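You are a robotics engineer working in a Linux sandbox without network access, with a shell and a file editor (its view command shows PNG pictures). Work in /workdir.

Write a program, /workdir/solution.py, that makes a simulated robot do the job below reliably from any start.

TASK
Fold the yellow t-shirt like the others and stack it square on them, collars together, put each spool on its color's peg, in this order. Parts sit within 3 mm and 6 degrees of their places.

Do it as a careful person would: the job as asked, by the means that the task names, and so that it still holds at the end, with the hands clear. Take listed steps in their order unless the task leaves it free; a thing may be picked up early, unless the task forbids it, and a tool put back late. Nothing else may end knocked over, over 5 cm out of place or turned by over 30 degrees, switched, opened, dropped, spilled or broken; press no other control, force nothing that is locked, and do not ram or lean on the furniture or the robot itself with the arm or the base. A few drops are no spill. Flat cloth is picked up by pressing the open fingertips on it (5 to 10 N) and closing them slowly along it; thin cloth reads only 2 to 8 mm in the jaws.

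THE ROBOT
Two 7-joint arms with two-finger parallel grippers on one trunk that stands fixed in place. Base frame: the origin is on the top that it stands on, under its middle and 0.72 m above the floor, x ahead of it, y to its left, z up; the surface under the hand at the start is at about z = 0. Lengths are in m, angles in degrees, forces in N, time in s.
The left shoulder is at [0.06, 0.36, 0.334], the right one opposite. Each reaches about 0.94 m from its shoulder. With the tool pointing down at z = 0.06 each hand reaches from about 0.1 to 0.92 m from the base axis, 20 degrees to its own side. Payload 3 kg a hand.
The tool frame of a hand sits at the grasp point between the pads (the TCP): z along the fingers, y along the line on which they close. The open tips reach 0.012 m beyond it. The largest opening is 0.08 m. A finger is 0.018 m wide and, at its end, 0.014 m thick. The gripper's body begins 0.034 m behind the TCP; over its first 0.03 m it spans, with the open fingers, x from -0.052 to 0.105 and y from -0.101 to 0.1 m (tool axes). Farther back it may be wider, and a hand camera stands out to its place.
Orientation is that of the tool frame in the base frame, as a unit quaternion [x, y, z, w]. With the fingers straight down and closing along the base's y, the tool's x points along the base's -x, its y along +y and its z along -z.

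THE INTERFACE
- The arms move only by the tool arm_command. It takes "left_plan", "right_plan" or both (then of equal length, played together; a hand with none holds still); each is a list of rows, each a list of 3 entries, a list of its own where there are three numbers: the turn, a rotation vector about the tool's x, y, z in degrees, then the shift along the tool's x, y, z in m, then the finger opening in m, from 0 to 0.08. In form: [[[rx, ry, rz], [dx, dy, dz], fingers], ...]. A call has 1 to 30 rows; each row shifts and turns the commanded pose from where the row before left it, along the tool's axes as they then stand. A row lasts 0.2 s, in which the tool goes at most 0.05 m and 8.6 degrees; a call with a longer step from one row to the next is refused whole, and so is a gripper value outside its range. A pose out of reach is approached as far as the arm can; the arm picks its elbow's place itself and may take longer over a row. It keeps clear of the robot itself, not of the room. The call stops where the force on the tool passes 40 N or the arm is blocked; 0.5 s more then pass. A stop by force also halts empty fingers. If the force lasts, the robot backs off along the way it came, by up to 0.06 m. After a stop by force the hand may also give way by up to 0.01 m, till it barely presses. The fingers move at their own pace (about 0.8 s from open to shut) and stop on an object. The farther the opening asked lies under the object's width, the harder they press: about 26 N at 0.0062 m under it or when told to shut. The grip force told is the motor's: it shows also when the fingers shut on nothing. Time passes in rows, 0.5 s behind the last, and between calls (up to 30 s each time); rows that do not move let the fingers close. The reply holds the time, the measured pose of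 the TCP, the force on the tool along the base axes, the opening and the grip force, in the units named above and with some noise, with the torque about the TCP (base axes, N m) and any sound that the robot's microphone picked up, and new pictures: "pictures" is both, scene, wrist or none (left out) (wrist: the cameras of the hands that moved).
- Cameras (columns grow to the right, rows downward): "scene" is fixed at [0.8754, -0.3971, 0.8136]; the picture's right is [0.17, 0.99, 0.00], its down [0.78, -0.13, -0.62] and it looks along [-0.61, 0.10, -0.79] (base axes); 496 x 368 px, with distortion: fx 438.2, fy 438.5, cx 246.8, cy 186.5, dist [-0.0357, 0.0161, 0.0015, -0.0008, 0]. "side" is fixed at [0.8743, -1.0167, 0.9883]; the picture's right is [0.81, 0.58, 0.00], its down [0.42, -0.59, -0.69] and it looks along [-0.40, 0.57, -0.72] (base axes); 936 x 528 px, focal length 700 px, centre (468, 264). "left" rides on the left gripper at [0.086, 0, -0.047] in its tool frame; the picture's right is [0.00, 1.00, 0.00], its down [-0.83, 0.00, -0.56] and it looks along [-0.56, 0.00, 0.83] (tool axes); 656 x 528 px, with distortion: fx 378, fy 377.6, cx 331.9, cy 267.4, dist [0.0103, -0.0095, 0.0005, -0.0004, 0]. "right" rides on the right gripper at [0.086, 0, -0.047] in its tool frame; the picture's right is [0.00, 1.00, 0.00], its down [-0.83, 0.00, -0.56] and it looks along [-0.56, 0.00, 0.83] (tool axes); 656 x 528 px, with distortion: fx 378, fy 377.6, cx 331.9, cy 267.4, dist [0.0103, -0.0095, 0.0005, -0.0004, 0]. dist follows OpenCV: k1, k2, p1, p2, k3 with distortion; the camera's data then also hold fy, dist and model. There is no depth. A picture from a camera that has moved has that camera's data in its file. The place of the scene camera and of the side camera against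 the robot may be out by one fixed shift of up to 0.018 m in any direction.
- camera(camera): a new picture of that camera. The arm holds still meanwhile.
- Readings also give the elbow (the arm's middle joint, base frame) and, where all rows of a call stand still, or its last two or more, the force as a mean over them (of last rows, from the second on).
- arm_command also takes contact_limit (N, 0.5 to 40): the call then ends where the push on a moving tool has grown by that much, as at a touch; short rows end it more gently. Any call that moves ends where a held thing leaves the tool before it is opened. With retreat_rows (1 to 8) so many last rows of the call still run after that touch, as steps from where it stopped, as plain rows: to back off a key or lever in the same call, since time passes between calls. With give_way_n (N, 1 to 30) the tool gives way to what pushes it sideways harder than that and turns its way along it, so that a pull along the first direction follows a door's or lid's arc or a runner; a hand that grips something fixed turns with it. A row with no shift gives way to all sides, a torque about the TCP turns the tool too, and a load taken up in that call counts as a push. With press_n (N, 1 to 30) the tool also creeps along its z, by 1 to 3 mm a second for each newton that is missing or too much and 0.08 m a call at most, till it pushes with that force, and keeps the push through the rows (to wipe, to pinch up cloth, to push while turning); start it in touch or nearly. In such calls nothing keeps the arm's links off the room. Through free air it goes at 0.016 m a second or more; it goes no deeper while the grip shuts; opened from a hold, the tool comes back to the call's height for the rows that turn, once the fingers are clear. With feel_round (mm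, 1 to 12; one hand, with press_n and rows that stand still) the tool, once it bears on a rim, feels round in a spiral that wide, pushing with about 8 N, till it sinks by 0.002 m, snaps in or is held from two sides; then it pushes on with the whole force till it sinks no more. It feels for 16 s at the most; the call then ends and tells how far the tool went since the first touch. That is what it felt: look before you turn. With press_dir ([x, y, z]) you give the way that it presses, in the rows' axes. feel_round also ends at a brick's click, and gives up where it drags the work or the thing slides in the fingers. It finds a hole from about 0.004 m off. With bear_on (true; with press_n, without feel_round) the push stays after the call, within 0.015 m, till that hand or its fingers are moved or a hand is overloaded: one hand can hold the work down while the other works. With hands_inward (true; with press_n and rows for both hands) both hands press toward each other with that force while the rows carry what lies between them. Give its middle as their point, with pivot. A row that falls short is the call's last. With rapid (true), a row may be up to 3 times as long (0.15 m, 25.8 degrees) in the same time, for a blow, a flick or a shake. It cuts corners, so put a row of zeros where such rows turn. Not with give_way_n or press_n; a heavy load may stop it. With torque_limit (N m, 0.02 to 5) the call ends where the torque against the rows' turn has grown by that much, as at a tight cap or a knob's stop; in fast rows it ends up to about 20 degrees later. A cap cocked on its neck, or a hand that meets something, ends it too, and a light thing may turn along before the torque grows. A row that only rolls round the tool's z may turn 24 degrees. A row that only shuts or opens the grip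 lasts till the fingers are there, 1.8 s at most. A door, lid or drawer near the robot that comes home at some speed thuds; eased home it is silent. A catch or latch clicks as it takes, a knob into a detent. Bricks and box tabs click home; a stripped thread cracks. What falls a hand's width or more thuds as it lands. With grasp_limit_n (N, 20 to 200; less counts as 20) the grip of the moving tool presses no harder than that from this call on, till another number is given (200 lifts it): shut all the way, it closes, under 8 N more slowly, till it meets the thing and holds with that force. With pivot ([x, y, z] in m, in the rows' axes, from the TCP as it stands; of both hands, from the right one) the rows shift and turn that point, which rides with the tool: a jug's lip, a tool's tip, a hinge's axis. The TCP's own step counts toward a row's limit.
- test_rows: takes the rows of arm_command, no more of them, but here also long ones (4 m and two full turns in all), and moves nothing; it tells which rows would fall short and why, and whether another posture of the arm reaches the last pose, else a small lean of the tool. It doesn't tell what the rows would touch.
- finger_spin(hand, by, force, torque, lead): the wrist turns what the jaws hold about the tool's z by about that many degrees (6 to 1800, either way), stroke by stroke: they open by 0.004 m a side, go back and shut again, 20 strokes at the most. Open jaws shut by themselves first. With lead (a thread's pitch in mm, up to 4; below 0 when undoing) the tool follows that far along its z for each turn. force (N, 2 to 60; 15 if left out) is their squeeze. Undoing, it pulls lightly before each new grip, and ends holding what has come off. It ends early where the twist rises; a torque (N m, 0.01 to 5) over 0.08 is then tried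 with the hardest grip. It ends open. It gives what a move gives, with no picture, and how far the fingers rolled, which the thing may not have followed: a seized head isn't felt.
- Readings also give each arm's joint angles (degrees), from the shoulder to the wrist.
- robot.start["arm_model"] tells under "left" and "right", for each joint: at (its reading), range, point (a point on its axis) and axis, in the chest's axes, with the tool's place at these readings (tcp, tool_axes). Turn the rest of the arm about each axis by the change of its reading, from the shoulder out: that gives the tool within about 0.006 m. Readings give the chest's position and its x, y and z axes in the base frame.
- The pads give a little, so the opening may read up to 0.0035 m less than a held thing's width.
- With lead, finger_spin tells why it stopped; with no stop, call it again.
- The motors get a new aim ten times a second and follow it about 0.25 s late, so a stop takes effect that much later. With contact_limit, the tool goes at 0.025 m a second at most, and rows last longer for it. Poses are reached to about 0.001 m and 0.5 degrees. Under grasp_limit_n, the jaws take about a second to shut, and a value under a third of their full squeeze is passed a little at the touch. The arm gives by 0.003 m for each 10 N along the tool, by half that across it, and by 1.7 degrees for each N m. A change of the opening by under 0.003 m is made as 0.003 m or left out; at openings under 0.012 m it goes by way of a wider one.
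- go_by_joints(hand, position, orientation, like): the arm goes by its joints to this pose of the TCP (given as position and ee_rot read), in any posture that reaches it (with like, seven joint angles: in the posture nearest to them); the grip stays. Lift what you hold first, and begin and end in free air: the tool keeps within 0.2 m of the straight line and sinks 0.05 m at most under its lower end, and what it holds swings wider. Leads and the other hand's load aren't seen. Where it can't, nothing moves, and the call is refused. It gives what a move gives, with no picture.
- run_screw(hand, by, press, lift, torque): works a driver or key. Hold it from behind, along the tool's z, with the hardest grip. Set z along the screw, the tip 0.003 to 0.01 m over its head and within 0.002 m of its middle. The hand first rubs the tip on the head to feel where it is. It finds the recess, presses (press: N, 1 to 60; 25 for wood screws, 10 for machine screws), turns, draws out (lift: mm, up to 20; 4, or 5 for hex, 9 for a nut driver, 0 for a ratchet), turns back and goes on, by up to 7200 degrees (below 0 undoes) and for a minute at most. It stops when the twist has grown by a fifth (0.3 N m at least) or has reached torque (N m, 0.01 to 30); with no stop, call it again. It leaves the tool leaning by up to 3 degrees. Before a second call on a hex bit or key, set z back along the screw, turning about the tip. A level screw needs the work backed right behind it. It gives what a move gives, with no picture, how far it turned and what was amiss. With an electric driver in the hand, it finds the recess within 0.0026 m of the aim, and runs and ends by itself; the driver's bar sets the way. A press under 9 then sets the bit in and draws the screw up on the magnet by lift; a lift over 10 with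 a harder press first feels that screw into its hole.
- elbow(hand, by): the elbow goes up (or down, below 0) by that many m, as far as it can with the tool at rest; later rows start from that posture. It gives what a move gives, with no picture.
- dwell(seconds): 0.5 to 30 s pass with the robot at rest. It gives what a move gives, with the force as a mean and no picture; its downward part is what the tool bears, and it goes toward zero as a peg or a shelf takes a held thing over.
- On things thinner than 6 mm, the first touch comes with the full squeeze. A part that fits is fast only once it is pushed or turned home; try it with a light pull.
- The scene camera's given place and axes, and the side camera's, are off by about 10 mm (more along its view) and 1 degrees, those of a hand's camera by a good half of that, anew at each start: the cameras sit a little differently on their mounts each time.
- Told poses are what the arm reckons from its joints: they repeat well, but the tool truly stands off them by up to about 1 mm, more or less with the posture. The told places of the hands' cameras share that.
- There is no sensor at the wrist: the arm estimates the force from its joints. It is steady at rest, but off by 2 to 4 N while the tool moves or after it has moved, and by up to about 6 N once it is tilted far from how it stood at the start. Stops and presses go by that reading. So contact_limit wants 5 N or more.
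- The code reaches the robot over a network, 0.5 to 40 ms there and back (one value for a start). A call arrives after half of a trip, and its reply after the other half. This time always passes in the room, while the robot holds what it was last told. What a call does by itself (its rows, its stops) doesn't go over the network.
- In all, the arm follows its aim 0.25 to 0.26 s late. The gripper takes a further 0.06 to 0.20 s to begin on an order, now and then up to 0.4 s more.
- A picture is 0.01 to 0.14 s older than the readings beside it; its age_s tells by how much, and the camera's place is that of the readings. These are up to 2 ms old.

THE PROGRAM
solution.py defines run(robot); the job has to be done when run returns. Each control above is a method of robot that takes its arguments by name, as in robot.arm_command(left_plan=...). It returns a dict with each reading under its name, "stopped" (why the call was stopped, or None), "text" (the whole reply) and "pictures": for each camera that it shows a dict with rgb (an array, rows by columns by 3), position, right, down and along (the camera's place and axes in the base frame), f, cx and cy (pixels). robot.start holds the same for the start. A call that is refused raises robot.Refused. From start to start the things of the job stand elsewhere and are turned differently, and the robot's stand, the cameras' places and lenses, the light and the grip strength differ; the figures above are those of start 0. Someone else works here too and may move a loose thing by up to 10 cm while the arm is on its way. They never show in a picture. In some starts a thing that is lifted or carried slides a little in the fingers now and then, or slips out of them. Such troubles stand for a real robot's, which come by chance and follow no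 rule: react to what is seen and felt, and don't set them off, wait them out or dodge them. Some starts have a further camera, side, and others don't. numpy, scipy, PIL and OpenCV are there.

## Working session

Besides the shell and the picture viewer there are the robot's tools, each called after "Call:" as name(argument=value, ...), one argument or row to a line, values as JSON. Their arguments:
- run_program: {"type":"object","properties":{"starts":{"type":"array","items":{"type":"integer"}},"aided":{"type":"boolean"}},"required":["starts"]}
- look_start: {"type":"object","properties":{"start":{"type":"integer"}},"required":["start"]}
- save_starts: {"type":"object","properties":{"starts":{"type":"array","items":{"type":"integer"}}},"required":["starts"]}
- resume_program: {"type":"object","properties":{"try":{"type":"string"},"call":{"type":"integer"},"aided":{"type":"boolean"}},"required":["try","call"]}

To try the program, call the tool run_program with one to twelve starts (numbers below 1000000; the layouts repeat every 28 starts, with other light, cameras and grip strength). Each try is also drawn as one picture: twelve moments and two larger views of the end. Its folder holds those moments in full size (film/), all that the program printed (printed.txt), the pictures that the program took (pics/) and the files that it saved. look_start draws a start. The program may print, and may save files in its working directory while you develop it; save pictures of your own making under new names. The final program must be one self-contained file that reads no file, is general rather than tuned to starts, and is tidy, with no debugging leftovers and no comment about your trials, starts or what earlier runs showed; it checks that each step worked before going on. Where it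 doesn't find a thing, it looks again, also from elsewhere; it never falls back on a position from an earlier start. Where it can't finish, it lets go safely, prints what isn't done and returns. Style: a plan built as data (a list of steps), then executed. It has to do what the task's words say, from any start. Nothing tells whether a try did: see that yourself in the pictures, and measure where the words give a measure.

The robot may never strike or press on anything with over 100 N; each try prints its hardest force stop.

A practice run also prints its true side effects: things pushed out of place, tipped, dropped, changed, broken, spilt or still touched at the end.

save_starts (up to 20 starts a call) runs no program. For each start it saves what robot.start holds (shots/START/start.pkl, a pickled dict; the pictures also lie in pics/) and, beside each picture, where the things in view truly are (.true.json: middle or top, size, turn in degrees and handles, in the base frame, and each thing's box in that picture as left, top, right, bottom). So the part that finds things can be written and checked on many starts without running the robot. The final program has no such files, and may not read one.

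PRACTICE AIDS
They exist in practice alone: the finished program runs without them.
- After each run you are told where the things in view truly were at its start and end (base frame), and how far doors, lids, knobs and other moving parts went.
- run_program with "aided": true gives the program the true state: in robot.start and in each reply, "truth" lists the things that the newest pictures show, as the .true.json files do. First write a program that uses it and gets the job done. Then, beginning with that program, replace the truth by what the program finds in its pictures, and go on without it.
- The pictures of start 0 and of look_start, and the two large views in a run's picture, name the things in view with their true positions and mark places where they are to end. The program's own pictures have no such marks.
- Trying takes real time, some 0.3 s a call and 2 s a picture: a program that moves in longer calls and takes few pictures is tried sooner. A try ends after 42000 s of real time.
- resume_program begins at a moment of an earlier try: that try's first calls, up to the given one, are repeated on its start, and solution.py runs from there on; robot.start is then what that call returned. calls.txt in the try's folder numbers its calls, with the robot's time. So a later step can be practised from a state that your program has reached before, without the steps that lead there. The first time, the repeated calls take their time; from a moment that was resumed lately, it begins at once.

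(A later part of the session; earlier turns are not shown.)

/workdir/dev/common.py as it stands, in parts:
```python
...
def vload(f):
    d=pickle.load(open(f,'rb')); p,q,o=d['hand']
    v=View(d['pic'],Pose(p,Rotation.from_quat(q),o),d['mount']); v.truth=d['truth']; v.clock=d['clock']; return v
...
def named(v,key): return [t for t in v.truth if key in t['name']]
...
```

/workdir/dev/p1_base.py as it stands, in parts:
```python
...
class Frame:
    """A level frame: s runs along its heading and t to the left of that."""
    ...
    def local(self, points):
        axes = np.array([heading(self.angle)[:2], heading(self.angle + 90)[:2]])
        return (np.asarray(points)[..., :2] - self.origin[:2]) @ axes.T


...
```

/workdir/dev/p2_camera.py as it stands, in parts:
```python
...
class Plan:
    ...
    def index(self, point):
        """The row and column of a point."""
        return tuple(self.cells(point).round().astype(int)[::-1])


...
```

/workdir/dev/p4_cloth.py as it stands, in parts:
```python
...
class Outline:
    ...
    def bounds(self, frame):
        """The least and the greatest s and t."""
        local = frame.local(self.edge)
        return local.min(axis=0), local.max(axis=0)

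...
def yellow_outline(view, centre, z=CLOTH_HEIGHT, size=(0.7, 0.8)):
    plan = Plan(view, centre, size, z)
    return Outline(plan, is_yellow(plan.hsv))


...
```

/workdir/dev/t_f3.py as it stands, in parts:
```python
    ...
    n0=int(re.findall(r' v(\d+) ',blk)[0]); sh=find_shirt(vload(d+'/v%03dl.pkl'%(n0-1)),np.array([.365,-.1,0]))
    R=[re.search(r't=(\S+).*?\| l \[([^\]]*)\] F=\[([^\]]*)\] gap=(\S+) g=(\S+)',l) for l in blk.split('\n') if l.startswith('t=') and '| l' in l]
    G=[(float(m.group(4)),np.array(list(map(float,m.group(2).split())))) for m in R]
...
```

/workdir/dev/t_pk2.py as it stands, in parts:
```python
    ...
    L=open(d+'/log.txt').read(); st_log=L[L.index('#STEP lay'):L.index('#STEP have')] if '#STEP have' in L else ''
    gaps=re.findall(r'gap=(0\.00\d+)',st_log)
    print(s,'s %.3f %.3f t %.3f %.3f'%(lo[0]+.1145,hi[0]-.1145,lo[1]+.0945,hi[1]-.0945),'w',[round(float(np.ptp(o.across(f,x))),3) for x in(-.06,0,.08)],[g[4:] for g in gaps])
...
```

View /workdir/pics/a.png

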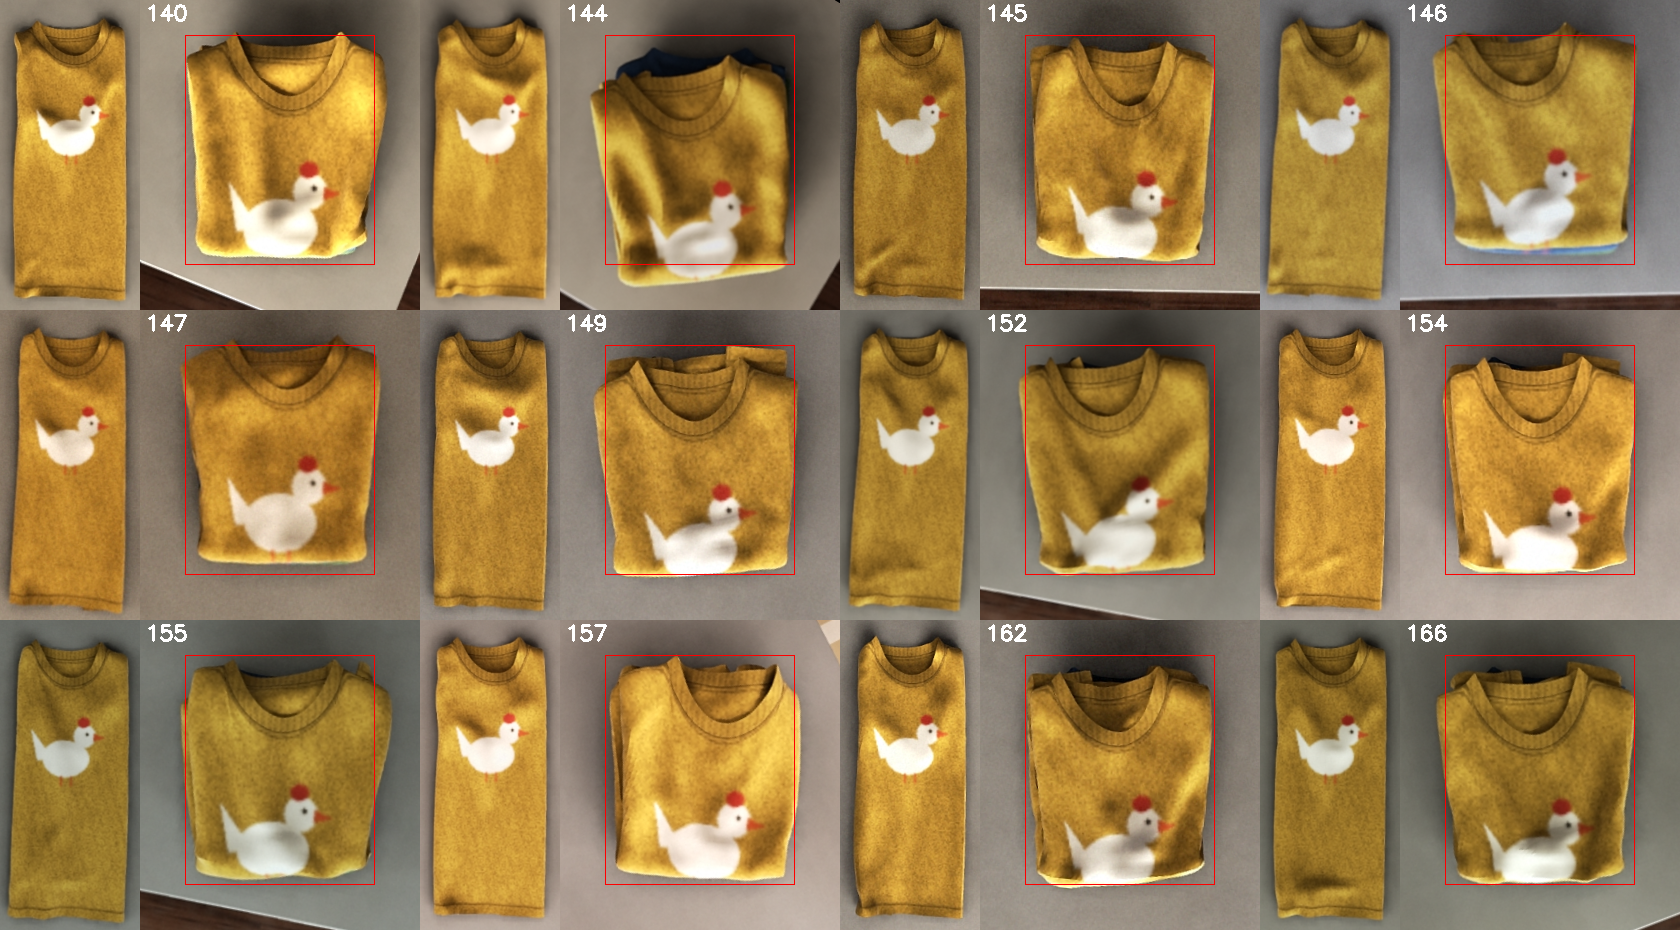

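```bash
cd /workdir/dev; cat t_neck.py; python t_neck.py 033; cat t_tw.py; python t_tw.py 035
```

```text
from common import *
import re
for d in sorted(glob.glob('/workdir/runs/%s_start*'%sys.argv[1])):
    V=[vload(f) for f in sorted(glob.glob(d+'/v*l.pkl'))]
    k=max(i for i,v in enumerate(V) if v.position[2]>.48); st,v=V[k],V[k+1]
    if not st.truth: continue
    y0=named(V[0],'yellow')[0]; yc=y0['neck'][1]
    y=named(st,'yellow')[0]; o=yellow_outline(st,np.array([.365,yc,0]),0.008); f=Frame(np.array([y['neck'][0],y['neck'][1],0]),0)
    e=[o.across(f,s) for s in (0.04,0.1,0.2,0.3,0.4)]
    b=named(v,'blue t-shirt')[0]; y2=named(v,'yellow')[0]; g=Frame(np.array(b['centre']),b['yaw']-90)
    n=g.local(np.array(y2['neck'])); c=g.local(np.array(y2['centre']))
    print(d[-7:],'shift %.3f'%(y['neck'][1]-yc),'edges',' '.join('%4d/%3d'%(a*1000,b*1000) for a,b in e),'| end neck s %4d t %4d z %.3f centre %3d %3d'%(n[0]*1000,n[1]*1000,y2['neck'][2],c[0]*1000,c[1]*1000), y2['lies_open'])
tart113 shift 0.044 edges  -82/ 92  -86/ 95  -86/ 95  -86/ 94  -83/ 92 | end neck s  -93 t    5 z 0.054 centre   9   0 0.26
tart114 shift 0.045 edges  -81/ 98  -82/100  -83/100  -83/100  -79/ 99 | end neck s  -90 t   -3 z 0.061 centre  10   0 0.27
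tart115 shift 0.053 edges  -69/ 94  -71/ 96  -73/ 97  -79/ 95  -82/ 91 | end neck s  -98 t  -27 z 0.060 centre   3  -1 0.26
tart116 shift 0.048 edges  -99/ 88  -92/ 91  -92/ 93  -88/ 93  -82/ 93 | end neck s  -84 t  -15 z 0.059 centre  15  -7 0.29
tart120 shift 0.043 edges  -84/ 98  -87/ 98  -89/ 96  -91/ 92  -91/ 86 | end neck s  -95 t   11 z 0.056 centre   5   3 0.26
tart121 shift 0.055 edges  -89/ 88  -91/ 89  -99/ 89 -101/ 87  -95/ 83 | end neck s -105 t   30 z 0.051 centre   0   1 0.29
tart122 shift 0.048 edges  -71/ 93  -75/ 94  -84/ 93  -89/ 91  -91/ 89 | end neck s -102 t  -14 z 0.054 centre   1  -2 0.26
tart123 shift 0.046 edges  -80/ 93  -83/ 95  -86/ 94  -85/ 94  -79/ 92 | end neck s -104 t   -8 z 0.055 centre   2   0 0.26
tart125 shift 0.050 edges  -78/ 93  -82/ 94  -86/ 95  -90/ 94  -93/ 92 | end neck s  -90 t    4 z 0.060 centre  11   4 0.27
tart130 shift 0.047 edges  -78/ 93  -79/ 95  -83/ 96  -87/ 94  -87/ 90 | end neck s  -93 t    6 z 0.056 centre   7   4 0.28
tart131 shift 0.050 edges  -82/ 87  -84/ 89  -88/ 89  -89/ 89  -85/ 88 | end neck s -104 t   -1 z 0.052 centre   2  -1 0.26
tart137 shift 0.045 edges  -78/ 99  -85/102  -86/102  -85/100  -80/ 97 | end neck s  -92 t   -9 z 0.059 centre   9  -2 0.27
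# t_tw.py RUN...: laying option against the packet's skew (aided runs)
from common import *
import re
from scipy.spatial.transform import Rotation as Ro
for d in sorted(sum([glob.glob('/workdir/runs/%s_start*'%r) for r in sys.argv[1:]],[])):
    L=open(d+'/log.txt').read()
    if '#STEP have' not in L: continue
    blk=L[L.index('#STEP lay'):L.index('#STEP have')]
    V=[vload(f) for f in sorted(glob.glob(d+'/v*l.pkl'))]
    k=max(i for i,v in enumerate(V) if v.position[2]>.48); st,v=V[k],V[k+1]
    y=named(st,'yellow')[0]; o=yellow_outline(st,np.array([.365,y['neck'][1],0]),0.008); f=Frame(np.array([y['neck'][0],y['neck'][1],0]),0)
    e=o.across(f,.05)
    b=named(v,'blue t-shirt')[0]; y2=named(v,'yellow')[0]; g=Frame(np.array(b['centre']),b['yaw']-90)
    n=g.local(np.array(y2['neck'])); C=g.local(np.array(y2['corners'])) if 'corners' in y2 else None
    P=[re.findall(r'[lr] \[([^\]]*)\] F',l) for l in blk.split('\n') if l.startswith('t=') and ' r [' in l and '| l' in l]
    P=[np.array([list(map(float,x.split())) for x in p]) for p in P]
    hi=[p for p in P if p[0,2]>.24][-1]; a=math.degrees(math.atan2(*(hi[0]-hi[1])[[1,0]]))-90-g.angle
    o2=yellow_outline(v,g.origin,.058,(.5,.5)); mids=[np.mean(o2.across(g,x))*1000 for x in (-.07,0,.08)]
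    fe=g.local(o2.edge); far=[fe[np.abs(fe[:,1]-t)<.003,0].max() for t in(-.055,.055)]
    print(d[-12:],'pile %.2f %.2f %3.0f'%(*b['centre'][:2],b['yaw']),'opt',blk.count('#CAN False'),'twist %3.0f'%a,'start s %4.0f t %3.0f'%tuple(g.local(hi.mean(0))*1000),'| neck %3.0f exp %3.0f'%(n[1]*1000,-np.mean(e)*1000),'hem %3.0f'%(C[:2,1].mean()*1000) if C is not None else list(y2),'mids',np.round(mids),'foldang %.0f'%math.degrees((far[0]-far[1])/.11))
035_start140 pile 0.45 0.26 111 opt 0 twist   1 start s -118 t  -3 | neck   6 exp  -2 hem  10 mids [7. 7. 3.] foldang 1
035_start144 pile 0.41 0.35 121 opt 5 twist   0 start s -115 t  -0 | neck -23 exp -11 hem -13 mids [-6. -5.  2.] foldang 7
035_start145 pile 0.47 0.28  90 opt 0 twist   2 start s -118 t  -2 | neck  -6 exp -14 hem  -4 mids [1. 1. 0.] foldang -2
035_start146 pile 0.46 0.33  88 opt 0 twist   1 start s -118 t  -3 | neck -28 exp  -8 hem   0 mids [-7. -4.  1.] foldang 1
035_start147 pile 0.38 0.35  82 opt 0 twist   2 start s -116 t  -1 | neck   2 exp  -4 hem -89 mids [0. 2. 2.] foldang 0
035_start149 pile 0.36 0.34 103 opt 4 twist  -1 start s -116 t  -1 | neck -14 exp  -7 hem  -6 mids [-3. -3.  1.] foldang 3
035_start152 pile 0.45 0.33 100 opt 0 twist  -1 start s -117 t  -2 | neck -23 exp -12 hem  -6 mids [-6. -1.  4.] foldang 4
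035_start154 pile 0.41 0.35  90 opt 0 twist  -0 start s -118 t  -3 | neck -12 exp -11 hem  -5 mids [-2.  0.  3.] foldang 0
035_start155 pile 0.46 0.25 101 opt 0 twist   1 start s -118 t  -2 | neck  -0 exp  -8 hem   2 mids [7. 2. 2.] foldang 0
035_start157 pile 0.36 0.35  62 opt 0 twist  -2 start s -120 t  -3 | neck  18 exp  -8 hem -82 mids [1. 4. 1.] foldang -2
035_start162 pile 0.37 0.36  95 opt 0 twist   0 start s -118 t  -1 | neck -15 exp -11 hem  -8 mids [-2. -1. -1.] foldang 5
035_start166 pile 0.42 0.33  68 opt 0 twist   1 start s -119 t  -3 | neck -18 exp  -7 hem -82 mids [-6. -5. -2.] foldang 2
```

```bash
cd /workdir/runs/035_start144; sed -n '/#STEP fold the shirt.s left/,/#STEP have/p' log.txt | cut -c1-330; grep -n -B3 -A3 "passed its limit" ../035_start157/log.txt | cut -c1-330
```

```text
#STEP fold the shirt's left side in
t=65.2 v15 {} None | r [ 0.4702 -0.5001  0.2997] F=[-0.2 -1.2 -1.4] gap=0.0801 g=0 q=-29,-6,12,128,-5,77,-15
t=65.9 v15 {} None | l [ 0.422  -0.055   0.4513] F=[ 0.4  0.1 -1.5] gap=0.0801 g=0 q=29,10,15,87,15,101,44
t=71.3 v16 {} None | l [0.2754 0.1702 0.0424] F=[0.4 0.1 0. ] gap=0.0420 g=0 q=34,8,11,170,24,7,21 r [0.5648 0.1046 0.045 ] F=[ 0.3 -0.6  0.1] gap=0.0420 g=0 q=22,50,24,92,-26,44,58
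t=72.1 v16 {} None | l [0.2772 0.1722 0.02  ] F=[-0.9  0.  -0.2] gap=0.0420 g=0 q=37,16,11,170,26,-6,21 r [0.5658 0.1031 0.0197] F=[ 0.8 -1.3 -0.2] gap=0.0420 g=0 q=23,53,22,91,-27,42,58
t=73.6 v16 {'press_n': 7.0} None | l [0.2776 0.1721 0.015 ] F=[-0.3  1.3  1.7] gap=0.0420 g=0 q=36,17,12,170,26,-8,21 r [0.5659 0.1041 0.0145] F=[-0.4 -2.6  6.7] gap=0.0420 g=0 q=23,54,22,90,-27,42,58
t=75.2 v16 {'press_n': 7.0} None | l [0.2773 0.172  0.0152] F=[0.1 0.1 2.2] gap=0.0420 g=0 q=36,17,12,170,26,-8,21 r [0.566  0.1041 0.0145] F=[-1.1 -1.7  6.2] gap=0.0420 g=0 q=23,54,22,90,-27,42,58
t=76.2 v16 {'press_n': 7.0} stopped in row 3 (left hand): the force on the tool passed its limit at 48 N (the readings | l [0.2779 0.1716 0.0148] F=[-0.3  0.4  5.2] gap=0.0420 g=0 q=36,17,11,170,26,-8,21 r [0.5658 0.1043 0.0149] F=[-0.7 -0.4  1.6] gap=0.0420 g=0 q=24,54,22,90,-27,42,58
clock: 76.2
left_position: [0.2779, 0.1716, 0.0148]
left_ee_rot: [0.003, 1.0, -0.001, -0.001]
left_ft_force: [-0.3, 0.4, 5.2]
left_mean force: [-1.34, 1.41, 11.54]
left_ft_torque: [-0.05, -0.1, 0.08]
left_finger_gap: 0.042
left_grip_force: 0.1
left_joint angles: [36.1, 17.1, 11.4, 170.0, 25.9, -7.5, 21.1]
left_elbow: [0.1878, 0.2461, 0.612]
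right_position: [0.5658, 0.1043, 0.0149]
right_ee_rot: [0.002, 1.0, -0.004, 0.0]
right_ft_force: [-0.7, -0.4, 1.6]
right_mean force: [-1.22, -2.11, 7.48]
right_ft_torque: [0.18, -0.14, -0.04]
right_finger_gap: 0.042
right_grip_force: 0.1
right_joint angles: [23.5, 53.6, 22.0, 90.1, -27.3, 42.0, 58.3]
right_elbow: [0.3221, -0.212, 0.4599]
left joints allow a turn about the tool's z of: [320.0, -140.0]
right joints allow a turn about the tool's z of: [100.0, -280.0]
chest position: [-0.0001, -0.0, 0.3342]
chest axes: [[1.0, 0.0, 0.0], [0.0, 1.0, 0.0001], [0.0, -0.0001, 1.0]]
stops so far: 1, the hardest at 48 N
stopped in row 3 (left hand): the force on the tool passed its limit at 48 N (the readings are from after the stop); the commanded pose is now the measured one
t=77.3 v16 {} None | l [0.2779 0.1715 0.0149] F=[-0.5  0.6  2.9] gap=0.0420 g=0 q=36,17,11,170,26,-8,21 r [0.566  0.1041 0.0149] F=[-0.8  0.   1.5] gap=0.0420 g=0 q=24,54,22,90,-27,42,58
t=82.1 v16 {} None | l [0.2774 0.1718 0.1991] F=[ 0.2  1.3 -0.6] gap=0.0420 g=0 q=164,72,-112,168,65,76,-5 r [0.5655 0.1034 0.1992] F=[ 0.7 -1.3  0.2] gap=0.0420 g=0 q=19,35,29,93,-20,57,54
t=85.7 v16 {} None | r [ 0.4709 -0.4988  0.2994] F=[ 0.3 -2.  -1.6] gap=0.0801 g=0 q=-23,-6,7,128,-5,77,-15
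t=92.1 v16 {} None | l [0.4499 0.3799 0.3199] F=[-0.3  0.3 -4.1] gap=0.0801 g=0 q=32,-17,-32,133,-8,81,5
t=92.8 v16 {} None | r [ 0.4699 -0.5     0.3004] F=[ 0.3 -1.7 -1. ] gap=0.0801 g=0 q=-23,-6,7,128,-5,78,-15
t=96.3 v16 {} None | l [ 0.4188 -0.0545  0.45  ] F=[-0.7 -0.5 -1.7] gap=0.0801 g=0 q=47,10,-6,88,17,101,42
t=102.3 v17 {} None | l [0.278  0.1727 0.0436] F=[-0.8  0.7 -0.3] gap=0.0420 g=0 q=52,7,-5,169,32,9,15 r [0.5675 0.1031 0.0447] F=[ 1.  -0.5 -0.8] gap=0.0420 g=0 q=24,50,21,92,-23,43,56
t=103.3 v17 {} None | l [0.2762 0.1721 0.0189] F=[-0.7  0.3 -0.3] gap=0.0420 g=0 q=38,18,17,166,60,-6,-6 r [0.5649 0.1039 0.0187] F=[ 0.3 -0.6 -0.6] gap=0.0420 g=0 q=25,52,20,91,-24,41,57
t=104.8 v17 {'press_n': 7.0} None | l [0.2764 0.1722 0.0151] F=[-1.1 -0.7  4.4] gap=0.0420 g=0 q=34,19,20,166,61,-8,-7 r [0.5654 0.1045 0.0143] F=[-2.  -2.3  6.1] gap=0.0420 g=1 q=26,53,19,90,-24,41,57
t=106.3 v17 {'press_n': 7.0} None | l [0.2764 0.1723 0.0151] F=[-1.3 -1.2  3.7] gap=0.0420 g=0 q=34,19,20,166,61,-8,-7 r [0.5659 0.1046 0.0143] F=[-2.2 -1.8  6.4] gap=0.0420 g=0 q=26,53,19,90,-24,41,57
t=107.8 v17 {'press_n': 7.0} None | l [0.2763 0.1723 0.0151] F=[-0.1 -2.1  3.1] gap=0.0420 g=0 q=34,19,21,166,61,-8,-7 r [0.5657 0.1046 0.0143] F=[-0.5 -2.3  6.1] gap=0.0420 g=1 q=26,53,19,90,-24,41,57
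t=109.4 v17 {'press_n': 7.0} None | l [0.2762 0.1722 0.0148] F=[ 0.9 -0.2  9.2] gap=0.0420 g=0 q=34,19,21,166,61,-8,-7 r [0.5656 0.1043 0.0143] F=[-0.4 -1.1  7. ] gap=0.0420 g=0 q=26,53,19,90,-24,41,57
t=111.4 v17 {'press_n': 7.0} None | l [0.2767 0.1574 0.0147] F=[-2.6  0.5  7.5] gap=0.0123 g=0 q=41,19,16,164,61,-6,-5 r [0.5664 0.0893 0.0144] F=[-2.5 -1.1  8.2] gap=0.0101 g=1 q=25,51,19,93,-24,40,56
t=117.5 v17 {} None | l [0.2765 0.157  0.0169] F=[-1.5 -1.3 -1.9] gap=0.0039 g=9 q=43,18,14,164,60,-5,-4 r [0.5653 0.0885 0.0146] F=[-1.1 -1.6  3. ] gap=0.0039 g=31 q=24,51,19,94,-24,40,56
t=119.7 v17 {} None | l [0.278  0.0268 0.1348] F=[-0.3  0.1 -1. ] gap=0.0039 g=9 q=76,-1,-20,154,7,30,50 r [0.5671 0.0179 0.0778] F=[ 0.8 -1.1 -0.9] gap=0.0039 g=31 q=12,43,27,99,-14,52,42
t=121.6 v17 {} None | l [ 0.2778 -0.0941  0.0509] F=[-0.7 -0.7 -1.4] gap=0.0039 g=9 q=80,31,-14,120,5,51,63 r [ 0.5674 -0.0499  0.0509] F=[0.4 0.6 0.6] gap=0.0036 g=31 q=-9,43,37,114,-3,34,21
t=123.7 v17 {} None | l [ 0.2773 -0.129   0.1322] F=[ 1.4  0.4 -1.7] gap=0.0300 g=0 q=76,18,-11,128,17,39,52 r [ 0.5669 -0.0847  0.1306] F=[ 1.1 -0.9 -1.3] gap=0.0297 g=0 q=-2,28,30,116,-14,48,36
t=126.6 v17 {} None | r [ 0.4708 -0.5003  0.3005] F=[ 1.  -0.9 -0.1] gap=0.0798 g=0 q=-30,-6,14,128,-4,77,-15
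t=129.5 v17 {} None | l [ 0.4214 -0.056   0.4511] F=[-1.5  1.2 -0.9] gap=0.0801 g=0 q=58,10,-17,87,19,102,41
#STEP fold the shirt's right side in
t=134.3 v18 {} None | l [0.2114 0.0217 0.0437] F=[-0.1  1.5 -0.4] gap=0.0420 g=0 q=73,14,-5,154,46,19,23 r [0.5525 0.012  0.043 ] F=[-0.3  0.1 -0.6] gap=0.0417 g=0 q=13,42,25,108,-31,39,57
t=135.1 v18 {} None | l [0.2117 0.0185 0.0183] F=[-0.5 -0.5  1.3] gap=0.0420 g=0 q=71,20,-1,152,52,16,18 r [0.5547 0.0113 0.02  ] F=[-0.1 -1.7 -0.5] gap=0.0417 g=0 q=14,45,23,107,-32,37,58
t=136.6 v18 {'press_n': 7.0} None | l [0.2112 0.0185 0.0163] F=[-0.3  1.7  5.9] gap=0.0417 g=0 q=70,20,-0,152,53,16,17 r [0.555  0.0112 0.0147] F=[-1.1 -1.2  7.1] gap=0.0417 g=0 q=15,45,23,106,-33,37,59
t=138.6 v18 {'press_n': 7.0} None | l [0.211  0.0033 0.0171] F=[-1.   3.7  7.4] gap=0.0109 g=1 q=72,21,-1,150,51,16,20 r [ 0.556  -0.0032  0.0159] F=[-0.2  0.9  6.6] gap=0.0126 g=0 q=13,44,23,108,-32,36,58
t=144.7 v18 {} None | l [0.2108 0.0036 0.018 ] F=[-1.5  1.2  2.9] gap=0.0039 g=31 q=72,21,-2,150,50,17,21 r [ 0.5552 -0.0044  0.0164] F=[-0.2 -0.2  3.1] gap=0.0050 g=6 q=13,44,23,109,-32,36,58
t=147.8 v18 {} None | l [0.212  0.0824 0.1544] F=[ 1.3  0.8 -2.5] gap=0.0039 g=31 q=70,-18,-16,169,30,34,27 r [0.5547 0.0833 0.1516] F=[-0.6 -0.1 -0.7] gap=0.0045 g=5 q=23,40,26,91,-28,64,59
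t=153.1 v20 {} None | l [ 0.209  -0.0569  0.0527] F=[-0.6  0.7  0.6] gap=0.0036 g=31 q=74,23,-3,133,-0,44,72 r [ 0.5576 -0.0546  0.0517] F=[ 0.5 -0.9  0.3] gap=0.0045 g=5 q=-14,44,40,117,-8,33,24
t=155.2 v20 {} None | l [ 0.2094 -0.0913  0.132 ] F=[ 0.3  1.4 -2.4] gap=0.0297 g=0 q=68,10,2,140,13,34,59 r [ 0.5573 -0.0902  0.1312] F=[-0.1 -2.  -0.4] gap=0.0305 g=0 q=-5,27,34,118,-15,47,38
t=158.7 v20 {} None | r [ 0.4701 -0.4982  0.3008] F=[ 0.2 -1.2 -0.2] gap=0.0801 g=0 q=-34,-7,18,128,-4,77,-16
t=161.7 v20 {} None | l [ 0.4211 -0.0535  0.4507] F=[ 0.2  1.4 -2.9] gap=0.0798 g=0 q=50,10,-8,88,18,102,42
#STEP measure the pile again
t=165.4 v21 {} None | l [0.4505 0.3253 0.3695] F=[ 1.2  0.5 -2.8] gap=0.0798 g=0 q=36,-15,-29,124,-3,93,10
t=167.9 v22 {} None | l [0.4633 0.1976 0.3013] F=[-0.8  0.5 -2.7] gap=0.0798 g=0 q=41,-3,-22,124,7,83,17
t=170.4 v23 {} None | l [0.4648 0.3486 0.3016] F=[-0.3 -1.6 -1.6] gap=0.0798 g=0 q=36,-8,-34,129,-3,84,5
#PILE Pile(frame=Frame(origin=array([0.40659539, 0.34807906, 0.        ]), angle=np.float64(31.0)), length=np.float64(0.2172718488074173), width=np.float64(0.1809065621174729), height=np.float64(0.034))
#STEP lay the shirt folded on the pile
t=173.5 v24 {} None | r [ 0.4691 -0.5011  0.3005] F=[ 1.1 -0.6 -0.7] gap=0.0801 g=0 q=-34,-6,17,128,-4,77,-16
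t=176.8 v24 {} None | l [ 0.4206 -0.0549  0.4502] F=[-0.2  1.1 -0.7] gap=0.0798 g=0 q=51,10,-9,87,18,102,42
t=182.2 v25 {} None | l [0.3718 0.2082 0.179 ] F=[0.6 3.8 1.7] gap=0.0798 g=0 q=68,-34,-61,171,13,21,-92 r [ 0.367  -0.2042  0.1793] F=[-0.4 -0.9  0.2] gap=0.0801 g=0 q=8,-20,12,167,65,40,-125
t=183.7 v25 {} None | l [0.3691 0.0525 0.0949] F=[ 0.2  4.1 -0.6] gap=0.0798 g=0 q=145,-37,-108,158,31,-10,-94 r [ 0.3678 -0.0465  0.0929] F=[ 0.4  0.6 -0.3] gap=0.0801 g=0 q=22,12,24,148,99,19,-141
#CAN True
t=184.6 v25 {} None | l [0.3689 0.0518 0.0238] F=[0.  3.4 1.1] gap=0.0798 g=0 q=155,-51,-122,153,26,-20,-100 r [ 0.3691 -0.047   0.0246] F=[ 1.1 -0.7  1.4] gap=0.0801 g=0 q=24,25,20,141,113,18,-160
t=186.1 v25 {'press_n': 7.0} None | l [0.3691 0.05   0.0211] F=[0.4 4.1 1.3] gap=0.0798 g=0 q=156,-52,-123,153,26,-20,-100 r [ 0.3687 -0.0451  0.0203] F=[ 1.1 -0.2  2.7] gap=0.0801 g=0 q=24,26,20,140,114,18,-161
t=187.6 v25 {'press_n': 7.0} None | l [0.3689 0.0489 0.0195] F=[0.3 5.4 4.1] gap=0.0798 g=0 q=156,-52,-123,153,26,-20,-100 r [ 0.369  -0.044   0.0196] F=[ 1.1 -1.2  6. ] gap=0.0801 g=0 q=24,26,20,140,114,18,-161
t=189.1 v25 {'press_n': 7.0} None | l [0.369  0.0492 0.0194] F=[0.2 4.8 4.4] gap=0.0798 g=0 q=156,-52,-123,153,26,-20,-100 r [ 0.3693 -0.0437  0.0195] F=[-0.2 -1.8  7.1] gap=0.0801 g=0 q=24,26,20,140,114,18,-161
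t=190.7 v25 {'press_n': 7.0} None | l [0.3689 0.0489 0.0194] F=[0.4 4.5 5.1] gap=0.0798 g=0 q=156,-52,-123,153,26,-20,-100 r [ 0.3693 -0.0437  0.0195] F=[-0.3 -1.7  7.1] gap=0.0801 g=0 q=24,26,20,140,114,18,-161
t=193.6 v25 {'press_n': 7.0} None | l [0.3689 0.0485 0.0195] F=[0.5 4.2 5.3] gap=0.0118 g=5 q=157,-52,-123,152,26,-20,-100 r [ 0.3695 -0.0423  0.019 ] F=[-0.3  0.6  7.8] gap=0.0112 g=4 q=24,26,19,140,114,18,-162
t=195.1 v25 {} None | l [0.3691 0.0486 0.0216] F=[0.  4.4 1.6] gap=0.0081 g=22 q=156,-51,-123,153,26,-20,-99 r [ 0.3691 -0.0426  0.0197] F=[0.2 0.5 2.8] gap=0.0076 g=18 q=24,26,19,140,114,18,-161
t=196.0 v25 {} None | l [0.3689 0.0489 0.0513] F=[ 0.2  3.8 -2. ] gap=0.0081 g=22 q=153,-46,-118,155,27,-16,-97 r [ 0.3687 -0.0425  0.0497] F=[ 1.6  0.5 -0.3] gap=0.0073 g=18 q=23,21,21,143,109,18,-154
t=198.3 v25 {} None | l [0.2727 0.0523 0.2623] F=[ 1.2  4.7 -2.6] gap=0.0078 g=21 q=84,-38,-43,165,21,33,-56 r [ 0.2718 -0.0432  0.2624] F=[ 1.5 -0.8 -0.5] gap=0.0073 g=18 q=22,-29,22,160,63,55,-83
#CAN False
#CAN False
#CAN False
#CAN False
#CAN False
#CAN True
t=201.6 v25 {} None | l [0.2825 0.3286 0.2606] F=[2.  5.7 0.5] gap=0.0076 g=20 q=-17,-42,-8,171,34,82,-84 r [0.332  0.2478 0.2625] F=[ 2.1 -1.7 -2.1] gap=0.0073 g=17 q=32,36,28,88,31,75,-64
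t=204.7 v25 {} None | l [0.4321 0.4194 0.0741] F=[-0.2  3.2  3.1] gap=0.0076 g=20 q=-5,9,-10,154,82,34,-150 r [0.4781 0.3361 0.0742] F=[ 0.6 -1.2  1.1] gap=0.0070 g=17 q=39,62,26,78,19,16,-98
t=212.2 v25 {} None | l [0.4878 0.4539 0.1539] F=[-1.2  0.7 -1.1] gap=0.0305 g=0 q=-6,1,-13,149,60,39,-129 r [0.5341 0.3697 0.152 ] F=[ 1.2 -0.1  0.2] gap=0.0302 g=0 q=43,65,22,57,14,32,-90
t=215.2 v25 {} None | l [0.3758 0.5161 0.2314] F=[ 0.1  3.  -0.2] gap=0.0305 g=0 q=-26,-26,-1,161,0,45,-72 r [0.54   0.2427 0.2331] F=[ 0.2  0.4 -1.3] gap=0.0302 g=0 q=60,49,-14,60,12,72,2
#PILE Pile(frame=Frame(origin=array([0.40659539, 0.34807906, 0.        ]), angle=np.float64(31.0)), length=np.float64(0.2172718488074173), width=np.float64(0.1809065621174729), height=np.float64(0.034))
#STEP have the shirt square on the pile
117-t=279.4 v38 {} None | r [ 0.2637 -0.4616  0.1132] F=[ 3.1 -1.1  0.1] gap=0.0308 g=39 q=10,-14,-46,168,-2,51,19
118-t=281.9 v39 {} None | r [ 0.2464 -0.4418  0.1043] F=[ 1.6 -0.4 -0.6] gap=0.0308 g=38 q=9,-16,-45,172,-3,48,21
119-t=283.3 v39 {'contact_limit': 6} stopped in row 1 (right hand): the force on the tool changed by as much as was asked; the  | r [ 0.2463 -0.4416  0.0921] F=[ 1.8 -0.8 -0.6] gap=0.0304 g=39 q=11,-12,-46,172,0,45,18
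120:t=292.7 v39 {'press_n': 8, 'feel_round': 2, 'press_dir': [-0.5, 2.7755575615628914e-17, 0.8660254037844386]} stopped in row 10 (right hand): the force on the tool passed its limit at 40 N (the readin | r [ 0.2444 -0.4407  0.0604] F=[1.7 0.3 1. ] gap=0.0302 g=39 q=18,-0,-47,171,17,38,5
121-clock: 292.7
122-left_position: [0.4491, 0.38, 0.3198]
123-left_ee_rot: [-0.002, 0.985, 0.0, -0.174]
--
142-chest position: [-0.0003, -0.0003, 0.3338]
143-chest axes: [[1.0, 0.0, 0.0], [0.0, 1.0, 0.0], [0.0, 0.0, 1.0]]
144-stops so far: 1, the hardest at 40 N
145:stopped in row 10 (right hand): the force on the tool passed its limit at 40 N (the readings are from after the stop); the commanded pose is now the measured one
146-t=294.5 v39 {} None | r [ 0.2448 -0.4409  0.1204] F=[ 2.1  0.4 -0.7] gap=0.0402 g=0 q=6,-21,-43,173,-7,52,24
147-#STEP put the red spool on its peg
148-t=297.9 v40 {} None | r [ 0.391  -0.4599  0.0846] F=[ 2.  -1.6  2.1] gap=0.0432 g=0 q=21,15,-36,145,12,55,-7
```

```bash
cd /workdir/dev; cat > t_opt.py <<'EOF'
# t_opt.py RUN...: laying option against the packet's edges
from common import *
import re
rows=[]
for d in sorted(sum([glob.glob('/workdir/runs/%s_start*'%r) for r in sys.argv[1:]],[])):
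    L=open(d+'/log.txt').read()
    if '#STEP have' not in L: continue
    blk=L[L.index('#STEP lay'):L.index('#STEP have')]
    V=[vload(f) for f in sorted(glob.glob(d+'/v*l.pkl'))]
    k=max(i for i,v in enumerate(V) if v.position[2]>.48); st,v=V[k],V[k+1]
    if not v.truth: continue
    b=named(v,'blue t-shirt')[0]; y2=named(v,'yellow')[0]; g=Frame(np.array(b['centre']),b['yaw']-90)
    n=g.local(np.array(y2['neck'])); c=g.local(np.array(y2['centre']))
    m=re.findall(r'#PILE.*?length=np.float64\(([\d.]+)\).*?height=np.float64\(([\d.]+)',L)[-1]
    o2=yellow_outline(v,g.origin,.058,(.5,.5))
    fe=g.local(o2.edge); far=[fe[np.abs(fe[:,1]-t)<.003,0].max()*1000 for t in(-.055,0,.055)]
    gaps=re.findall(r'gap=(0\.00\d+)',blk)
    lines=[l for l in blk.split('\n') if l.startswith('t=') and ' r [' in l and '| l' in l]
    F=re.findall(r'F=\[([^\]]*)\]',lines[-3])
    rows.append((blk.count('#CAN False'),d[-12:],'pile %.2f %.2f %3.0f'%(*b['centre'][:2],b['yaw']),'h',m[1][:5],'L',m[0][:5],'far',np.round(far),'neck s %4.0f t %3.0f'%tuple(n*1000),'centre %3.0f'%(c[0]*1000),gaps[-2:]))
for r in sorted(rows,key=lambda r:r[:2]): print(*r)
EOF
python t_opt.py 028 033 035
```

```text
0 /028_start56 pile 0.45 0.26 111 h 0.034 L 0.218 far [103.  42. 100.] neck s -107 t   1 centre   1 ['0.0080', '0.0080']
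0 /028_start57 pile 0.45 0.34  88 h 0.036 L 0.215 far [115.  65.  97.] neck s  -85 t -36 centre   9 ['0.0080', '0.0090']
0 /028_start58 pile 0.43 0.28 113 h 0.034 L 0.218 far [105.  50. 102.] neck s  -97 t -14 centre   5 ['0.0077', '0.0080']
0 /028_start64 pile 0.47 0.28  96 h 0.036 L 0.218 far [106. 107. 103.] neck s  -94 t  12 centre   9 ['0.0080', '0.0071']
0 /028_start66 pile 0.36 0.34  97 h 0.034 L 0.218 far [107.  58. 101.] neck s  -91 t -27 centre   6 ['0.0079', '0.0083']
0 /028_start73 pile 0.36 0.35  62 h 0.036 L 0.216 far [108.  52. 105.] neck s  -81 t -16 centre  10 ['0.0078', '0.0078']
0 /028_start74 pile 0.40 0.26  68 h 0.036 L 0.217 far [115.  69. 110.] neck s  -82 t -16 centre  17 ['0.0084', '0.0081']
0 /028_start78 pile 0.37 0.36  95 h 0.034 L 0.219 far [102.  40. 100.] neck s -103 t -16 centre  -0 ['0.0080', '0.0072']
0 /028_start81 pile 0.37 0.24  79 h 0.036 L 0.218 far [99. 45. 99.] neck s -103 t  -8 centre   3 ['0.0078', '0.0083']
0 033_start113 pile 0.45 0.34  88 h 0.036 L 0.215 far [103.  54. 106.] neck s  -93 t   6 centre   9 ['0.0086', '0.0083']
0 033_start114 pile 0.43 0.28 113 h 0.034 L 0.217 far [109.  63. 106.] neck s  -91 t  -4 centre  11 ['0.0082', '0.0080']
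0 033_start120 pile 0.47 0.28  96 h 0.036 L 0.218 far [104.  51. 107.] neck s  -95 t  11 centre   5 ['0.0072', '0.0078']
0 033_start130 pile 0.40 0.26  68 h 0.036 L 0.218 far [104.  58. 108.] neck s  -93 t   7 centre   8 ['0.0085', '0.0078']
0 033_start131 pile 0.36 0.23  88 h 0.036 L 0.216 far [104.  46. 100.] neck s -104 t  -2 centre   2 ['0.0082', '0.0068']
0 033_start137 pile 0.37 0.24  79 h 0.036 L 0.218 far [112.  56. 110.] neck s  -93 t -10 centre  10 ['0.0079', '0.0084']
0 035_start140 pile 0.45 0.26 111 h 0.036 L 0.216 far [105.  49. 103.] neck s -104 t   6 centre   3 ['0.0074', '0.0076']
0 035_start145 pile 0.47 0.28  90 h 0.036 L 0.216 far [106.  57. 109.] neck s  -99 t  -6 centre   8 ['0.0076', '0.0071']
0 035_start146 pile 0.46 0.33  88 h 0.036 L 0.218 far [96. 37. 93.] neck s -107 t -28 centre  -5 ['0.0073', '0.0086']
0 035_start147 pile 0.38 0.35  82 h 0.036 L 0.216 far [102. 102. 102.] neck s -110 t   2 centre  -3 ['0.0068', '0.0068']
0 035_start152 pile 0.45 0.33 100 h 0.036 L 0.217 far [114.  56. 107.] neck s  -90 t -23 centre  12 ['0.0070', '0.0081']
0 035_start154 pile 0.41 0.35  90 h 0.036 L 0.217 far [107.  64. 107.] neck s  -89 t -12 centre  13 ['0.0084', '0.0089']
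0 035_start155 pile 0.46 0.25 101 h 0.036 L 0.218 far [109.  54. 108.] neck s  -92 t  -0 centre   8 ['0.0078', '0.0081']
0 035_start157 pile 0.36 0.35  62 h 0.036 L 0.216 far [102.  52. 106.] neck s  -96 t  18 centre   4 ['0.0084', '0.0070']
0 035_start162 pile 0.37 0.36  95 h 0.036 L 0.217 far [114.  64. 105.] neck s  -85 t -15 centre  14 ['0.0088', '0.0077']
0 035_start166 pile 0.42 0.33  68 h 0.036 L 0.218 far [114.  68. 109.] neck s  -84 t -18 centre  14 ['0.0080', '0.0080']
1 /028_start60 pile 0.41 0.35 121 h 0.036 L 0.218 far [128. 124. 119.] neck s  -80 t -14 centre  25 ['0.0081', '0.0083']
4 /028_start59 pile 0.36 0.33 109 h 0.036 L 0.218 far [ 97.  39. 100.] neck s -109 t   2 centre  -1 ['0.0069', '0.0073']
4 033_start115 pile 0.36 0.33 109 h 0.036 L 0.218 far [104.  51. 100.] neck s  -98 t -27 centre   4 ['0.0075', '0.0081']
4 033_start121 pile 0.36 0.34 103 h 0.036 L 0.217 far [101. 106. 107.] neck s -106 t  31 centre   0 ['0.0080', '0.0072']
4 033_start122 pile 0.36 0.34  97 h 0.036 L 0.220 far [103.  47.  96.] neck s -103 t -15 centre   2 ['0.0079', '0.0076']
4 033_start123 pile 0.34 0.34  85 h 0.036 L 0.216 far [104.  44. 103.] neck s -105 t  -8 centre   2 ['0.0074', '0.0075']
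4 033_start125 pile 0.33 0.22  88 h 0.036 L 0.216 far [112.  63. 112.] neck s  -90 t   5 centre  12 ['0.0080', '0.0076']
4 035_start149 pile 0.36 0.34 103 h 0.036 L 0.217 far [115.  63. 109.] neck s  -86 t -14 centre  10 ['0.0079', '0.0079']
5 033_start116 pile 0.41 0.35 121 h 0.034 L 0.220 far [119.  63. 105.] neck s  -84 t -16 centre  15 ['0.0077', '0.0077']
5 035_start144 pile 0.41 0.35 121 h 0.034 L 0.217 far [134.  71. 120.] neck s  -74 t -23 centre  31 ['0.0076', '0.0070']
8 /028_start77 pile 0.33 0.24 113 h 0.036 L 0.214 far [105.  51. 104.] neck s  -96 t -22 centre   5 ['0.0073', '0.0081']
```

```bash
cd /workdir/dev; cat > t_hem.py <<'EOF'
# t_hem.py RUN...: hem corners and sleeve tips against the neck, in the pile's frame (aided)
from common import *
import re
A=[]
for d in sorted(sum([glob.glob('/workdir/runs/%s_start*'%r) for r in sys.argv[1:]],[])):
    L=open(d+'/log.txt').read()
    if '#STEP have' not in L: continue
    V=[vload(f) for f in sorted(glob.glob(d+'/v*l.pkl'))]
    k=max(i for i,v in enumerate(V) if v.position[2]>.48); st,v=V[k],V[k+1]
    if not v.truth: continue
    b=named(v,'blue t-shirt')[0]; y2=named(v,'yellow')[0]; g=Frame(np.array(b['centre']),b['yaw']-90)
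    if not A: print(y2); print(b)
    n=g.local(np.array(y2['neck']))*1000; C=g.local(np.array(y2['corners']))*1000
    o2=yellow_outline(v,g.origin,.058,(.5,.5)); lo,hi=o2.bounds(g)
    A.append([n[0],C[0,0]-n[0],C[1,0]-n[0],lo[0]*1000,hi[0]*1000])
    print(d[-12:],'neck',n.round(),'corners',C.round().tolist(),'len %.0f'%((hi-lo)[0]*1000))
print(np.mean(A,0),np.std(A,0))
EOF
python t_hem.py 033 035
```

```text
{'name': 'yellow t-shirt', 'centre': [0.462, 0.334, 0.054], 'corners': [[0.352, 0.251, 0.047], [0.552, 0.244, 0.047], [0.556, 0.415, 0.053], [0.374, 0.433, 0.061]], 'top_z': 0.082, 'own_corners': [[0.351, 0.296, 0.05], [0.349, 0.368, 0.047], [0.421, 0.284, 0.053], [0.437, 0.384, 0.058]], 'lies_open': 0.26, 'neck': [0.36, 0.344, 0.054]}
{'name': 'folded blue t-shirt', 'centre': [0.453, 0.335, 0.031], 'size': [0.189, 0.229, 0.021], 'yaw': 88.0, 'tilt': 0, 'foot_top_z': [0.021, 0.042]}
033_start113 neck [-93.   6.] corners [[-98.0, -87.0], [102.0, -87.0], [100.0, 84.0], [-82.0, 95.0]] len 222
033_start114 neck [-91.  -4.] corners [[-75.0, 102.0], [-99.0, -82.0], [103.0, -88.0], [104.0, 84.0]] len 218
033_start115 neck [-98. -27.] corners [[-113.0, 86.0], [-96.0, -96.0], [105.0, -70.0], [87.0, 87.0]] len 224
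033_start116 neck [-84. -16.] corners [[-108.0, 79.0], [-80.0, -114.0], [119.0, -87.0], [95.0, 91.0]] len 227
033_start120 neck [-95.  11.] corners [[-80.0, 102.0], [-93.0, -89.0], [95.0, -83.0], [99.0, 85.0]] len 222
033_start121 neck [-106.   31.] corners [[-83.0, 117.0], [-98.0, -94.0], [95.0, -98.0], [96.0, 84.0]] len 227
033_start122 neck [-103.  -15.] corners [[-116.0, 82.0], [-102.0, -92.0], [95.0, -85.0], [95.0, 86.0]] len 223
033_start123 neck [-105.   -8.] corners [[-106.0, -84.0], [99.0, -78.0], [96.0, 79.0], [-107.0, 80.0]] len 226
033_start125 neck [-90.   5.] corners [[-104.0, 82.0], [-100.0, -78.0], [100.0, -85.0], [101.0, 86.0]] len 219
033_start130 neck [-93.   7.] corners [[-104.0, -83.0], [95.0, -87.0], [100.0, 84.0], [-104.0, 85.0]] len 217
033_start131 neck [-104.   -2.] corners [[-103.0, 86.0], [-102.0, -91.0], [102.0, -84.0], [92.0, 87.0]] len 224
033_start137 neck [-93. -10.] corners [[-102.0, -86.0], [107.0, -90.0], [101.0, 81.0], [-100.0, 90.0]] len 224
035_start140 neck [-104.    6.] corners [[-90.0, 100.0], [-104.0, -80.0], [103.0, -76.0], [93.0, 84.0]] len 225
035_start144 neck [-74. -23.] corners [[-86.0, 72.0], [-70.0, -98.0], [131.0, -82.0], [115.0, 86.0]] len 228
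035_start145 neck [-99.  -6.] corners [[-97.0, 85.0], [-101.0, -93.0], [97.0, -84.0], [101.0, 80.0]] len 220
035_start146 neck [-107.  -28.] corners [[-103.0, 92.0], [-113.0, -92.0], [92.0, -85.0], [91.0, 83.0]] len 222
035_start147 neck [-110.    2.] corners [[-92.0, -102.0], [99.0, -77.0], [98.0, 79.0], [-104.0, 92.0]] len 226
035_start149 neck [-86. -14.] corners [[-111.0, 85.0], [-99.0, -97.0], [109.0, -87.0], [102.0, 86.0]] len 230
035_start152 neck [-90. -23.] corners [[-96.0, 81.0], [-90.0, -93.0], [106.0, -81.0], [101.0, 84.0]] len 225
035_start154 neck [-89. -12.] corners [[-101.0, 80.0], [-93.0, -91.0], [110.0, -75.0], [98.0, 85.0]] len 218
035_start155 neck [-92.  -0.] corners [[-105.0, 90.0], [-93.0, -85.0], [102.0, -85.0], [86.0, 92.0]] len 217
035_start157 neck [-96.  18.] corners [[-100.0, -80.0], [97.0, -84.0], [102.0, 81.0], [-79.0, 97.0]] len 221
035_start162 neck [-85. -15.] corners [[-91.0, 79.0], [-91.0, -94.0], [104.0, -83.0], [98.0, 82.0]] len 219
035_start166 neck [-84. -18.] corners [[-92.0, -89.0], [111.0, -75.0], [101.0, 81.0], [-95.0, 80.0]] len 222
[ -94.59946942   -3.66575185   56.56030583 -112.73684444  109.96404013] [ 8.76305781 12.71407963 90.77020699  7.05047154  6.96620568]
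```

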